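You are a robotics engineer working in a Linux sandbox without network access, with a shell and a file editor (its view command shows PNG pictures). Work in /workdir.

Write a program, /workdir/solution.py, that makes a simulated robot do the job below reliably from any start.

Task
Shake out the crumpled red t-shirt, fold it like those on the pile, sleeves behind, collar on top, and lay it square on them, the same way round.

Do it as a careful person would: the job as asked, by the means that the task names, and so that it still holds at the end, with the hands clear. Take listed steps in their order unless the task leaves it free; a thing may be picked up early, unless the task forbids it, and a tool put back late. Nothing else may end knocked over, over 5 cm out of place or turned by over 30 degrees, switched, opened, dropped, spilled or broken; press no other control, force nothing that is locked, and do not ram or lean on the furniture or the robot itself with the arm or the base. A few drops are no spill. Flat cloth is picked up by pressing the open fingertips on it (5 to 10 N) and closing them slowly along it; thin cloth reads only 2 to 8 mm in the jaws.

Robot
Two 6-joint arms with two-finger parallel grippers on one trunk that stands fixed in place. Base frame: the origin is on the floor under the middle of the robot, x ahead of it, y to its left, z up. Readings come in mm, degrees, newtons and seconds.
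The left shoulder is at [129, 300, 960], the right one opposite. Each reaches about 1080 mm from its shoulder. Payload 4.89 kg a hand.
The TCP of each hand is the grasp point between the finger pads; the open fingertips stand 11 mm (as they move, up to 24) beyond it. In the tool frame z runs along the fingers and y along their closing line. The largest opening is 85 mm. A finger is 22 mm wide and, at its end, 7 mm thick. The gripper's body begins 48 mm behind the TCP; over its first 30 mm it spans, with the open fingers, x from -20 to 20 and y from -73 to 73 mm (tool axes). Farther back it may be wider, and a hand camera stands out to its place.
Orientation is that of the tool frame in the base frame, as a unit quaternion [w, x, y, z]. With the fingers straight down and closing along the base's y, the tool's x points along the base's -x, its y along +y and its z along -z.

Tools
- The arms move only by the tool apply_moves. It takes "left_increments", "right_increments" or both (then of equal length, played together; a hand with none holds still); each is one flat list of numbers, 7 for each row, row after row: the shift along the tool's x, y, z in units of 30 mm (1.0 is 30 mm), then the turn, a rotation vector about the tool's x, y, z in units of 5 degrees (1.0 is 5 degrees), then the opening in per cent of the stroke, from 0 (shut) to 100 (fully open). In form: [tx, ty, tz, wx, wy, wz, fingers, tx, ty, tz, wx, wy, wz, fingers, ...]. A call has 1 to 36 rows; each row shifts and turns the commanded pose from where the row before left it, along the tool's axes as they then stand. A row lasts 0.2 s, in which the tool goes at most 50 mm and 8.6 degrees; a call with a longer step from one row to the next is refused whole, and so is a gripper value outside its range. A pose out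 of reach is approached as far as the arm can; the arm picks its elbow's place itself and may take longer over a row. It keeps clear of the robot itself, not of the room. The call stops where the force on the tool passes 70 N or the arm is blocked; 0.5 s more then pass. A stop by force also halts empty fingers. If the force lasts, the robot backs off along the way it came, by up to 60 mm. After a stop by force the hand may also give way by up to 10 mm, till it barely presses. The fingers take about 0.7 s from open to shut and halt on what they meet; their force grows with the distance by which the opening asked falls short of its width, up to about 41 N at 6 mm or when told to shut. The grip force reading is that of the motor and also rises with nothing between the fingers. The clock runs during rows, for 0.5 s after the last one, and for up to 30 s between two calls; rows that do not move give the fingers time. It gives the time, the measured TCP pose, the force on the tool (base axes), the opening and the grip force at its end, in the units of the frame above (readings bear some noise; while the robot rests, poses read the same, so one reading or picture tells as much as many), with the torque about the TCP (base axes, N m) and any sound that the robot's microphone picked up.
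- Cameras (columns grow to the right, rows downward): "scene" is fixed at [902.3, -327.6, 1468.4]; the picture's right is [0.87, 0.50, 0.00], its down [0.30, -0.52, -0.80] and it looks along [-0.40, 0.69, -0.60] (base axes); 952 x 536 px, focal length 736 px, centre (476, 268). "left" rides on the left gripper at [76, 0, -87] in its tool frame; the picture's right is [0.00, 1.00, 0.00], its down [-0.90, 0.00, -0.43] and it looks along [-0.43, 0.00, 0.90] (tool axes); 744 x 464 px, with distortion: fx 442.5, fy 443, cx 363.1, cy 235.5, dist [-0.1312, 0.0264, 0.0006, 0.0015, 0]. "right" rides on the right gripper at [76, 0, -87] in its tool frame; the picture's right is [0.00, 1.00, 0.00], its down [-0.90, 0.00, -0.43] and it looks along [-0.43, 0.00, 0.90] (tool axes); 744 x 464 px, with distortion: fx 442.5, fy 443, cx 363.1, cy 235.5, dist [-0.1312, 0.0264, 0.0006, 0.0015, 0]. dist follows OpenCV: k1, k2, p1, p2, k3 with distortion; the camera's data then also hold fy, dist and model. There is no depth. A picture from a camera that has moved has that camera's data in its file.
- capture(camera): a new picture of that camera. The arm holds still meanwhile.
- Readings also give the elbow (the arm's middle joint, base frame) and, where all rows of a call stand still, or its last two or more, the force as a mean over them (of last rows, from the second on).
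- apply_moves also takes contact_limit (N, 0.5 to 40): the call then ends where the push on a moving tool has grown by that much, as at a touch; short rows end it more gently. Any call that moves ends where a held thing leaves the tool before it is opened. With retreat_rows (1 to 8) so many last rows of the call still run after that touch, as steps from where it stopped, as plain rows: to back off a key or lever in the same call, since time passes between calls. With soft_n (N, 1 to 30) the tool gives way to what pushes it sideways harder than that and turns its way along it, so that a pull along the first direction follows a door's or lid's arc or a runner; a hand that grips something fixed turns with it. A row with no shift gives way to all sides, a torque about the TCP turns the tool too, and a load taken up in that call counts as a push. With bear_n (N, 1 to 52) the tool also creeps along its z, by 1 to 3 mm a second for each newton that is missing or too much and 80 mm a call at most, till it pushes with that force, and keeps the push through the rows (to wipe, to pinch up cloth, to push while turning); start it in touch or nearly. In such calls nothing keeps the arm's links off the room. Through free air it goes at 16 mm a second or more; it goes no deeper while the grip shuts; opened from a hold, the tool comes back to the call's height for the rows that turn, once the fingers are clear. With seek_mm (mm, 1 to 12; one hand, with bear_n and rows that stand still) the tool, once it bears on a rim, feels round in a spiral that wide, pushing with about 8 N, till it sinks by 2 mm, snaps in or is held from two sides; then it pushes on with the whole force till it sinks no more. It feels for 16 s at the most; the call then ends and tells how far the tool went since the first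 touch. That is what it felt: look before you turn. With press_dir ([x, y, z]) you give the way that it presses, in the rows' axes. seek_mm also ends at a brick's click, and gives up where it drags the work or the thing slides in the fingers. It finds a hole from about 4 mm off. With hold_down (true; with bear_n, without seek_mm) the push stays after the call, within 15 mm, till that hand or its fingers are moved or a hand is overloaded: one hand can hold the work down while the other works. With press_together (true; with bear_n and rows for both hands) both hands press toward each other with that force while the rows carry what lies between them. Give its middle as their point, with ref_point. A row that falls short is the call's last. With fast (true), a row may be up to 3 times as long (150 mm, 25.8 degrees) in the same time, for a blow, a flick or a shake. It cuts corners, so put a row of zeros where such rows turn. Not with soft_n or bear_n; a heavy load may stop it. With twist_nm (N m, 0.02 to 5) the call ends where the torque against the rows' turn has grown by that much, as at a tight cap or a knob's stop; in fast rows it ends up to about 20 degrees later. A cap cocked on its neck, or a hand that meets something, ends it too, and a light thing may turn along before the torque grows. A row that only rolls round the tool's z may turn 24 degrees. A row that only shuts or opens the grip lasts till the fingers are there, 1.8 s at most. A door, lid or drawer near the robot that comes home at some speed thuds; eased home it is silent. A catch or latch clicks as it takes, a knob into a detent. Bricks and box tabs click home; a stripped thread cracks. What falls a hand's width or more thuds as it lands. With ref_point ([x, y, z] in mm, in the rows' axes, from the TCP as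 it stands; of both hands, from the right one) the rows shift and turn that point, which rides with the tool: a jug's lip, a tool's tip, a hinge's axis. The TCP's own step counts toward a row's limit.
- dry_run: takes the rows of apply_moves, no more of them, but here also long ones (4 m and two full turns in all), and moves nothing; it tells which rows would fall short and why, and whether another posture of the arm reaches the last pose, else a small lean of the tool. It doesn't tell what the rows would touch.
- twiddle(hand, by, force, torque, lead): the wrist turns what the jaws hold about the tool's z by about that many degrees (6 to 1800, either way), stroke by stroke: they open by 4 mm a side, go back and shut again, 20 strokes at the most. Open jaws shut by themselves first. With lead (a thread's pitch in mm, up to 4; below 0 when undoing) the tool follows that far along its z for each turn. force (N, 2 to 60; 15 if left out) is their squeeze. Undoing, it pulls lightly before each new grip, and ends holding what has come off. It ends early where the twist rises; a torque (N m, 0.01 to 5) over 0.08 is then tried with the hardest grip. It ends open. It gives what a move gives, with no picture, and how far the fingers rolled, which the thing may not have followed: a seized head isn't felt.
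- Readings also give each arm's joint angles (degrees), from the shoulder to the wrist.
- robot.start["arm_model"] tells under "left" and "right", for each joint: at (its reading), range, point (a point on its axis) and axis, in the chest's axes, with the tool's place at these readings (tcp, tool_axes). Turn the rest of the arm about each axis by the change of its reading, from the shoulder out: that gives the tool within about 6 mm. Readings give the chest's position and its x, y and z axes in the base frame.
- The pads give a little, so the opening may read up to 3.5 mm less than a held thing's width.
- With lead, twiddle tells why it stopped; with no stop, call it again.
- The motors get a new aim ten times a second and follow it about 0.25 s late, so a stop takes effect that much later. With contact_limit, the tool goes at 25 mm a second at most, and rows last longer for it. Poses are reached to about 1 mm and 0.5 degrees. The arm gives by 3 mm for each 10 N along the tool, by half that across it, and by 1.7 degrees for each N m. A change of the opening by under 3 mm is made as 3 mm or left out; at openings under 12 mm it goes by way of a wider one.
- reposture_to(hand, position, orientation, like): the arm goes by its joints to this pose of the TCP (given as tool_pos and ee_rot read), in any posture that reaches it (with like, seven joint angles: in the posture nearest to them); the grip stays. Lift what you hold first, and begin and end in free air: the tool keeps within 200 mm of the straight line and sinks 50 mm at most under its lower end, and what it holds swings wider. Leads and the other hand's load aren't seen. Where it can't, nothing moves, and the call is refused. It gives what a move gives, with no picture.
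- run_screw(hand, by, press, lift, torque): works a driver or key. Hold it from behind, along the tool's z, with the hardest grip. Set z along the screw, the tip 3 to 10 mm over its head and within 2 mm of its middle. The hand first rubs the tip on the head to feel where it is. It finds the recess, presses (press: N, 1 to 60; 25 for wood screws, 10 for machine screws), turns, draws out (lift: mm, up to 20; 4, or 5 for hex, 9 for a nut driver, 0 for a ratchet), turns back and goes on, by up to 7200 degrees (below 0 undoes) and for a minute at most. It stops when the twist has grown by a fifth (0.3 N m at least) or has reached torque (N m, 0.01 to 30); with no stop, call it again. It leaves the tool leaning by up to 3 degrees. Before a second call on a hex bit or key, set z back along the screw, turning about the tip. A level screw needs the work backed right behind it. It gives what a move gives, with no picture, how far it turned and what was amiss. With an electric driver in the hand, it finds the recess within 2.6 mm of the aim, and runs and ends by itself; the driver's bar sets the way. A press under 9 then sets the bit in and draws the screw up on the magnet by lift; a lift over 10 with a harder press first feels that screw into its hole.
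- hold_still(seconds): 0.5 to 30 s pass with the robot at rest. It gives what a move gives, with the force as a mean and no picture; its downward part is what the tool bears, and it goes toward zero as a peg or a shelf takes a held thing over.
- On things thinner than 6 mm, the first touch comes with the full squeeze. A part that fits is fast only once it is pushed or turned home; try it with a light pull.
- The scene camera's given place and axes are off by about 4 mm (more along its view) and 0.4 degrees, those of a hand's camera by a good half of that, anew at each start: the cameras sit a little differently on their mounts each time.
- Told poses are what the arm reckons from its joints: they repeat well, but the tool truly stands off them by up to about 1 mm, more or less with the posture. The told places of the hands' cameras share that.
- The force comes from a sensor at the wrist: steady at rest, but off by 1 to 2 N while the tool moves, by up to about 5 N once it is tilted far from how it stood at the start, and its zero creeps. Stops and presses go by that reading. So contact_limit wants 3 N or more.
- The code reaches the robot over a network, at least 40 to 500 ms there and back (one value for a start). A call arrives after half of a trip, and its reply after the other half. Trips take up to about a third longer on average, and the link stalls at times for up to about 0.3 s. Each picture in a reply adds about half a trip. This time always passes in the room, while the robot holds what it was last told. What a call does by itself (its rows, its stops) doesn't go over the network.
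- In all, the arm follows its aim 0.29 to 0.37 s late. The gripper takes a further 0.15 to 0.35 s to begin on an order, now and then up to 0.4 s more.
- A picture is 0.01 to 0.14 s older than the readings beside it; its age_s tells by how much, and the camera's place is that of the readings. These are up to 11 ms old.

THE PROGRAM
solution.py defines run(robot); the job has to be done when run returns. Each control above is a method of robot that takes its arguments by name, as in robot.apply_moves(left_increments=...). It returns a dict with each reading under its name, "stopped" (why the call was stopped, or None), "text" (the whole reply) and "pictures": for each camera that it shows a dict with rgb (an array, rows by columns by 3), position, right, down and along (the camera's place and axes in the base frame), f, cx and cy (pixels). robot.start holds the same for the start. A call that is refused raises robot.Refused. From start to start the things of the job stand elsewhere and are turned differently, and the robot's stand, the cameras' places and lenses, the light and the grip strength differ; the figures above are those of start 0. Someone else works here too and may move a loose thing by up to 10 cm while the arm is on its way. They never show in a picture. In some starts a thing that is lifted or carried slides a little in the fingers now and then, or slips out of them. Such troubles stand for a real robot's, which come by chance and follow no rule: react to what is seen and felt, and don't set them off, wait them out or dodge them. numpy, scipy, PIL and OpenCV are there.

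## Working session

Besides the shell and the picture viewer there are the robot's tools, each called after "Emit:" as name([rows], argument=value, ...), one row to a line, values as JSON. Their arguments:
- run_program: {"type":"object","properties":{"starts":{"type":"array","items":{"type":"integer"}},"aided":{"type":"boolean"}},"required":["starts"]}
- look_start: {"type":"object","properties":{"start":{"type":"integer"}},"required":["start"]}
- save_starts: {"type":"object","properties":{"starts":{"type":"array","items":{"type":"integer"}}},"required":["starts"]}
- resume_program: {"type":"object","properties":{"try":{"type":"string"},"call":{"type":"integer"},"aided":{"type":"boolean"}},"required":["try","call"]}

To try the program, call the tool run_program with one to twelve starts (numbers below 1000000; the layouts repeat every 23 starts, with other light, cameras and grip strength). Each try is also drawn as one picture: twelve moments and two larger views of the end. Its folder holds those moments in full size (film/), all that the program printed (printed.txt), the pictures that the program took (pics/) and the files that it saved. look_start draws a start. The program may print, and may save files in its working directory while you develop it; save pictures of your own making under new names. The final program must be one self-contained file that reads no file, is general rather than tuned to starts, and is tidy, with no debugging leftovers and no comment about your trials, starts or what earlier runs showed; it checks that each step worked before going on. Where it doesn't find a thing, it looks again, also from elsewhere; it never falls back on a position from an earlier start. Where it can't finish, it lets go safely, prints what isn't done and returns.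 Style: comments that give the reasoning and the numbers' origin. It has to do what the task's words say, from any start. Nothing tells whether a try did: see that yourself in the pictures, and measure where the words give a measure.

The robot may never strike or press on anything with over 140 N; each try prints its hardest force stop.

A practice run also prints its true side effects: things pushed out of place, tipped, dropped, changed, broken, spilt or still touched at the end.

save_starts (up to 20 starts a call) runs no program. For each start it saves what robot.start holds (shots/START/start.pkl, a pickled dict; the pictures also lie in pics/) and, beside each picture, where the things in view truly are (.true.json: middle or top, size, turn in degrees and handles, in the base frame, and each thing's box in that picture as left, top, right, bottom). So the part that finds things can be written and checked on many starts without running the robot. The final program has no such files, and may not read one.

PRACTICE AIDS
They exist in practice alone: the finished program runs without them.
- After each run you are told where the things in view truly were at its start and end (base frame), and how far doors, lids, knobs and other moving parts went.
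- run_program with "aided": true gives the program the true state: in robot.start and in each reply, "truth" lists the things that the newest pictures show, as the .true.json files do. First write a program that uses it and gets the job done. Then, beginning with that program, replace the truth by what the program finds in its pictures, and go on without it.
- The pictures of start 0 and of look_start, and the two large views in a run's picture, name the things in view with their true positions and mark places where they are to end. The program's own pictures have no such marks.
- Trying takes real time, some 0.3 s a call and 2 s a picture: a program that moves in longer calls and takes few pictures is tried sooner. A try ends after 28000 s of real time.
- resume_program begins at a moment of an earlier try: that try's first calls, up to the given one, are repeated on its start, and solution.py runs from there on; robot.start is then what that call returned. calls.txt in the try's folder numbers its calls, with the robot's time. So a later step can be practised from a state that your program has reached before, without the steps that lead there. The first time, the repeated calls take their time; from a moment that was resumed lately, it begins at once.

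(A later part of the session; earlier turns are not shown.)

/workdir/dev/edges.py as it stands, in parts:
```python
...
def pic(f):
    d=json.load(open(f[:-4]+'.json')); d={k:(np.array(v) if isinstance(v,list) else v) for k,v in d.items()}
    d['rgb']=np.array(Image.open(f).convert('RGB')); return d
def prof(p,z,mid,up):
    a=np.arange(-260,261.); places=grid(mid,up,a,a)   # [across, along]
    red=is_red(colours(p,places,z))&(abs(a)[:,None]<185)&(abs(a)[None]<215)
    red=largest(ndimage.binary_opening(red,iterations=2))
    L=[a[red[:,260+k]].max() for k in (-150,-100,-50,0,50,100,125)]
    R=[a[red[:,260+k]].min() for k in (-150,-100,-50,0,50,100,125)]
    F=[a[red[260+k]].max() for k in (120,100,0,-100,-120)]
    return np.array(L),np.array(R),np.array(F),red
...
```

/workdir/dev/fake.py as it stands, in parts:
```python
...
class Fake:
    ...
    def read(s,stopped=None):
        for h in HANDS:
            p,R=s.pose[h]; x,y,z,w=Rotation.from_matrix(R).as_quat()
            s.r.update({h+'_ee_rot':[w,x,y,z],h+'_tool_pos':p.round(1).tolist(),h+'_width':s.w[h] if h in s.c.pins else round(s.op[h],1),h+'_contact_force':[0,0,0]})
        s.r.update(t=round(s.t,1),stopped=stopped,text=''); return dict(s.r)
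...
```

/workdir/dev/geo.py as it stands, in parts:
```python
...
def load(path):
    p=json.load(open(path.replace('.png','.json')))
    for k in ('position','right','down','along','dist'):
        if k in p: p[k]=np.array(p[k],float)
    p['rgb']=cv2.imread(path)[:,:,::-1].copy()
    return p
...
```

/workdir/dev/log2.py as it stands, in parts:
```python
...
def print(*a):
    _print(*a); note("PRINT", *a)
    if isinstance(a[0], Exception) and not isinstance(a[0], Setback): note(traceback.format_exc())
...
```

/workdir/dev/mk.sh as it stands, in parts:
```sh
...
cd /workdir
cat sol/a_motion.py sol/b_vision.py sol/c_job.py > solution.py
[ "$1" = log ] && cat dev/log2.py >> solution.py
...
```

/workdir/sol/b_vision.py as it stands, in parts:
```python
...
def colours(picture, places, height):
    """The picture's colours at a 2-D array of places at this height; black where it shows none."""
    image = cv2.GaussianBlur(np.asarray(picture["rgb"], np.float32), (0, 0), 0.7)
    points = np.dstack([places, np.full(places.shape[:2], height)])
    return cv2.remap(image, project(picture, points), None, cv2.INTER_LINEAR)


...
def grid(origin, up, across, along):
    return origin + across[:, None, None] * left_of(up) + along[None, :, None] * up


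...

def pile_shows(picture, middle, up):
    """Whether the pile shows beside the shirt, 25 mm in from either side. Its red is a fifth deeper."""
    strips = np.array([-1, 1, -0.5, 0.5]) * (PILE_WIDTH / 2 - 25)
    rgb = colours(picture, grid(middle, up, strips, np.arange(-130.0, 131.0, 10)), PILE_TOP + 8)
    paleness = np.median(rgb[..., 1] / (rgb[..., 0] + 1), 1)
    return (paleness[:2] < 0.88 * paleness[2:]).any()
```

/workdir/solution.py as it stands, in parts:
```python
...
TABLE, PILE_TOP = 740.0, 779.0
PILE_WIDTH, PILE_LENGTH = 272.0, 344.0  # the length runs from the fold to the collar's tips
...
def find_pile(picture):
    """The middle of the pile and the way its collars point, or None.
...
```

```bash
cd /workdir; python3 - <<'EOF'
p='sol/b_vision.py'; s=open(p).read()
old=s[s.index('def pile_shows'):s.index('    return (paleness[:2] < 0.88 * paleness[2:]).any()\n')+len('    return (paleness[:2] < 0.88 * paleness[2:]).any()\n')]
new='''def pile_shows(picture, middle, up):
    """Whether the pile shows beside the shirt, 25 mm in from either side. Its red is a fifth deeper.

    The sides are compared with the whole width, because a single strip may have a pale sheen."""
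    strips = np.linspace(-1, 1, 21) * (PILE_WIDTH / 2 - 25)
    rgb = colours(picture, grid(middle, up, strips, np.arange(-130.0, 131.0, 10)), PILE_TOP + 8)
    paleness = np.median(rgb[..., 1] / (rgb[..., 0] + 1), 1)
    return paleness[[0, -1]].min() < 0.88 * np.median(paleness)
'''
open(p,'w').write(s.replace(old,new))
EOF
bash dev/mk.sh; diff final_030.py solution.py
python3 - <<'EOF'
import sys, pickle; sys.path.insert(0,'dev')
import geo, numpy as np
exec(open('solution.py').read())
o=[]
for k,(f,middle,up) in pickle.load(open('out/insp.pkl','rb')).items():
    p=geo.load(f)
    rgb = colours(p, grid(middle, up, np.linspace(-1,1,21)*(PILE_WIDTH/2-25), np.arange(-130.0, 131.0, 10)), PILE_TOP + 8)
    pl = np.median(rgb[..., 1] / (rgb[..., 0] + 1), 1)
    o.append((round(float(pl[[0,-1]].min()/np.median(pl)),3),k,bool(pile_shows(p,middle,up))))
o.sort(); print(len(o), o[:6], [x for x in o if '112' in x[1]], sum(x[2] for x in o))
EOF
```

```text
562,563c562,565
<     """Whether the pile shows beside the shirt, 25 mm in from either side. Its red is a fifth deeper."""
<     strips = np.array([-1, 1, -0.5, 0.5]) * (PILE_WIDTH / 2 - 25)
---
>     """Whether the pile shows beside the shirt, 25 mm in from either side. Its red is a fifth deeper.
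> 
>     The sides are compared with the whole width, because a single strip may have a pale sheen."""
>     strips = np.linspace(-1, 1, 21) * (PILE_WIDTH / 2 - 25)
566c568
<     return (paleness[:2] < 0.88 * paleness[2:]).any()
---
>     return paleness[[0, -1]].min() < 0.88 * np.median(paleness)
52 [(0.783, '026_start52', True), (0.965, '017_start32', False), (0.968, '026_start59', False), (0.977, '017_start34', False), (0.978, '030_start120', False), (0.981, '018_start41', False)] [(0.987, '030_start112', False)] 1
```

Emit:
run_program(starts=[123,135])

```text
start 123: the program ran to its end; ended at 167 s after 65 calls; force stops 0; side effects: none; picture: runs/031_start123/film.png
truly, at the start (base frame, mm): red t-shirt middle [789.0, 181.0, 774.0], its own corners (two of the hem, then the upper outer ends) [[841.0, 43.0, 742.0], [930.0, 188.0, 742.0], [791.0, 159.0, 777.0], [690.0, 114.0, 790.0]], the middle of its top edge [824.0, 224.0, 802.0], 15% lying open
truly, at the end (base frame, mm): red t-shirt middle [833.0, -330.0, 792.0], its own corners (two of the hem, then the upper outer ends) [[962.0, -301.0, 781.0], [966.0, -381.0, 781.0], [884.0, -290.0, 780.0], [881.0, -341.0, 784.0]], the middle of its top edge [1026.0, -323.0, 781.0], 30% lying open
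The shirt lies folded on the pile.

start 135: the program ran to its end; ended at 180 s after 65 calls; force stops 0; side effects: none; picture: runs/031_start135/film.png
truly, at the start (base frame, mm): red t-shirt middle [743.0, 140.0, 774.0], its own corners (two of the hem, then the upper outer ends) [[845.0, 33.0, 742.0], [870.0, 201.0, 742.0], [754.0, 120.0, 777.0], [678.0, 39.0, 789.0]], the middle of its top edge [759.0, 193.0, 802.0], 15% lying open
truly, at the end (base frame, mm): red t-shirt middle [829.0, -332.0, 793.0], its own corners (two of the hem, then the upper outer ends) [[980.0, -280.0, 784.0], [971.0, -355.0, 780.0], [860.0, -280.0, 780.0], [869.0, -348.0, 791.0]], the middle of its top edge [1011.0, -325.0, 781.0], 27% lying open
The shirt lies folded on the pile.
```

```bash
cd /workdir; cmp solution.py runs/031_start123/solution.py && echo same; cp solution.py final_031.py; cp -r sol sol_031; ls runs/031_start123/pics | tail -4; ls runs/031_start135/pics | tail -4
python3 dev/o.py out/a.png 0.7 2 $(ls runs/031_start123/pics/*_right.png | tail -1):610:1080:-533:-133:797 $(ls runs/031_start135/pics/*_right.png | tail -1):610:1080:-533:-133:797; sed -n 1,60p dev/edges.py
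```

```text
same
085_left.json
085_left.png
086_right.json
086_right.png
086_left.json
086_left.png
087_right.json
087_right.png
import sys, glob; sys.path.insert(0,'dev'); sys.path.insert(0,'.')
import geo, numpy as np, cv2, json
src=open('sol/a_motion.py').read()+open('sol/b_vision.py').read(); exec(src)
from PIL import Image
def pic(f):
    d=json.load(open(f[:-4]+'.json')); d={k:(np.array(v) if isinstance(v,list) else v) for k,v in d.items()}
    d['rgb']=np.array(Image.open(f).convert('RGB')); return d
def prof(p,z,mid,up):
    a=np.arange(-260,261.); places=grid(mid,up,a,a)   # [across, along]
    red=is_red(colours(p,places,z))&(abs(a)[:,None]<185)&(abs(a)[None]<215)
    red=largest(ndimage.binary_opening(red,iterations=2))
    L=[a[red[:,260+k]].max() for k in (-150,-100,-50,0,50,100,125)]
    R=[a[red[:,260+k]].min() for k in (-150,-100,-50,0,50,100,125)]
    F=[a[red[260+k]].max() for k in (120,100,0,-100,-120)]
    return np.array(L),np.array(R),np.array(F),red
B=sys.argv[1]; ims=[]
for s in sys.argv[2:]:
    fs=sorted(glob.glob(f'runs/{B}_start{s}/pics/*_right.png'))
    p0,p1=pic(fs[-2]),pic(fs[-1]); 
    r=find_pile(p0)
    if r is None: p0=pic(fs[-3]); r=find_pile(p0)
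    mid,up=r
    L0,R0,F0,m0=prof(p0,772,mid,up); L1,R1,F1,m1=prof(p1,789,mid,up)
    print(s,'pile',mid.round(),'L0',L0.astype(int),'R0',R0.astype(int))
    print('    left out',(L1-L0).astype(int),' right out',(R0-R1).astype(int),' far out',(F1-F0).astype(int))
```

View /workdir/out/a.png

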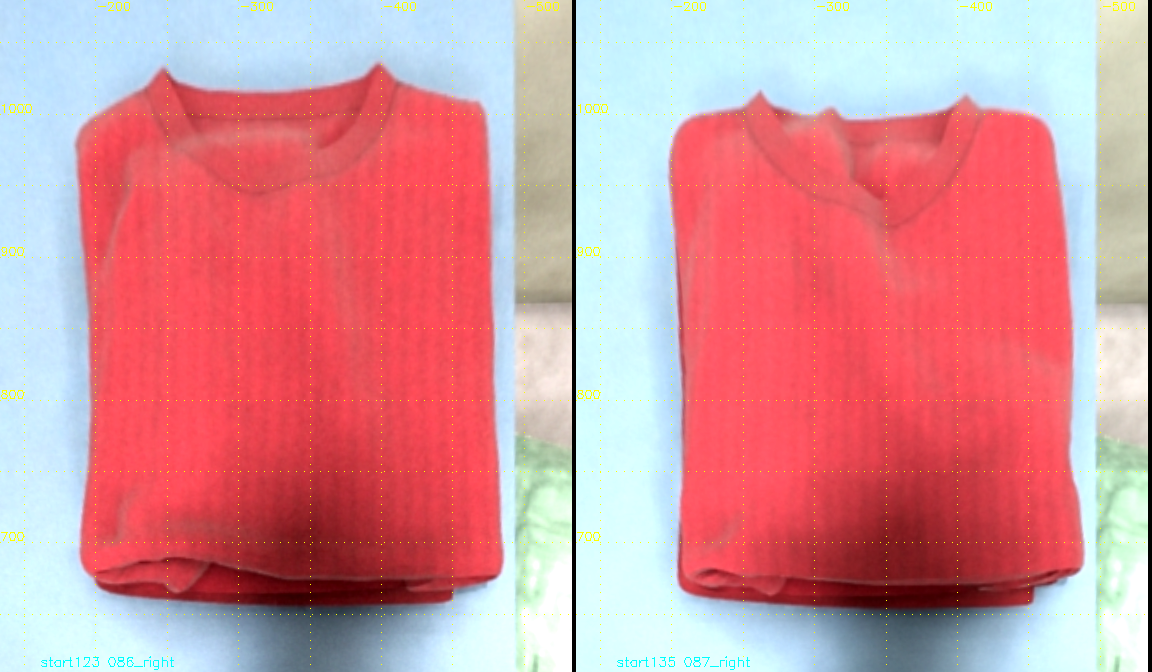

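```bash
cd /workdir; python3 dev/edges.py 031 123 135; python3 dev/edges.py 030 100 101 102 103 104 105 106 119 120 122 | grep -v L0; python3 - <<'EOF'
import sys, glob
sys.argv=['x','031']
exec(open('dev/edges.py').read())
# widest overhang of either side, from the near corner to the shoulder
for B,s in [('031','123'),('031','135')]+[('030',k) for k in '100 101 102 103 104 105 106 119 120 122 121'.split()]:
    fs=sorted(glob.glob(f'runs/{B}_start{s}/pics/*_right.png'))
    p0,p1=pic(fs[-2]),pic(fs[-1]); r=find_pile(p0)
    if r is None: p0=pic(fs[-3]); r=find_pile(p0)
    mid,up=r; a=np.arange(-260,261.)
    L0,R0,_,_=prof(p0,772,mid,up); out=[]
    for z in (789,797):
        m=prof(p1,z,mid,up)[3]; c=a[m.any(1)]
        out.append((int(c.max()-np.median(L0)),int(np.median(R0)-c.min())))
    print(s,'max out (left,right) at z=789/797:',out)
EOF
grep -n "open(\|imwrite\|truth\|pickle" solution.py
```

```text
123 pile [ 846. -332.] L0 [139 137 136 139 140 143 143] R0 [-141 -140 -137 -137 -138 -137 -137]
    left out [ 4  2  0 -1  1  3  4]  right out [14 12 12 11  8  8  7]  far out [14 21 12 14 11]
135 pile [ 842. -334.] L0 [137 135 134 135 136 138 139] R0 [-141 -140 -138 -138 -140 -139 -139]
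    left out [-5 -6 -6 -5 -4 -3 -2]  right out [13  9  7  9  5  1 -3]  far out [10 11 -2  4  5]
    left out [-4 -5 -5 -4 -4 -3 -4]  right out [20 21 18 19 18 17 14]  far out [ 9 12  2 16 13]
    left out [16 22 10  2 -1  1  6]  right out [-4 -4 -4 -4 -5 -2  0]  far out [20 23  2  4  0]
    left out [ 9  3  2  0 -1 -1 -1]  right out [-5 -5  0  4  6  8  7]  far out [ 5  9 -4  3  1]
    left out [ 2  1  0  1 -3 -5 -4]  right out [-4 -5 -1  2  2  5  6]  far out [17 18 17 26 22]
    left out [ 3  8  3  0 -4 -2  1]  right out [-3  4  8  7  5  6  4]  far out [18 17  0 16 16]
    left out [-5 -4 -4 -3 -5 -4 -2]  right out [-4 -4  2  5  5  8  8]  far out [ 9 12  2 17 11]
    left out [-5 -4 -4 -5 -5 -4 -3]  right out [2 5 8 7 6 5 4]  far out [ 6  4 -3  1 -1]
    left out [3 5 4 2 3 4 6]  right out [-1  0  4  5  2  2  1]  far out [ 1  2 -8  2  3]
    left out [-1 -1 -3 -4 -4 -4 -3]  right out [ 1  7  9 10  9 10  9]  far out [  7   8 -10   3  -2]
    left out [ 6  7  2 -3 -5 -5 -2]  right out [-3 -2  6  9 10 13 13]  far out [16 20  9  9  4]
123 max out (left,right) at z=789/797: [(8, 18), (6, 16)]
135 max out (left,right) at z=789/797: [(1, 16), (-1, 13)]
100 max out (left,right) at z=789/797: [(1, 36), (-1, 33)]
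101 max out (left,right) at z=789/797: [(20, 1), (18, -1)]
102 max out (left,right) at z=789/797: [(10, 8), (7, 6)]
103 max out (left,right) at z=789/797: [(13, 6), (11, 4)]
104 max out (left,right) at z=789/797: [(8, 8), (6, 6)]
105 max out (left,right) at z=789/797: [(5, 8), (3, 6)]
106 max out (left,right) at z=789/797: [(2, 9), (0, 7)]
119 max out (left,right) at z=789/797: [(8, 4), (6, 2)]
120 max out (left,right) at z=789/797: [(1, 10), (-1, 8)]
122 max out (left,right) at z=789/797: [(9, 13), (7, 11)]
121 max out (left,right) at z=789/797: [(6, 14), (4, 12)]
```

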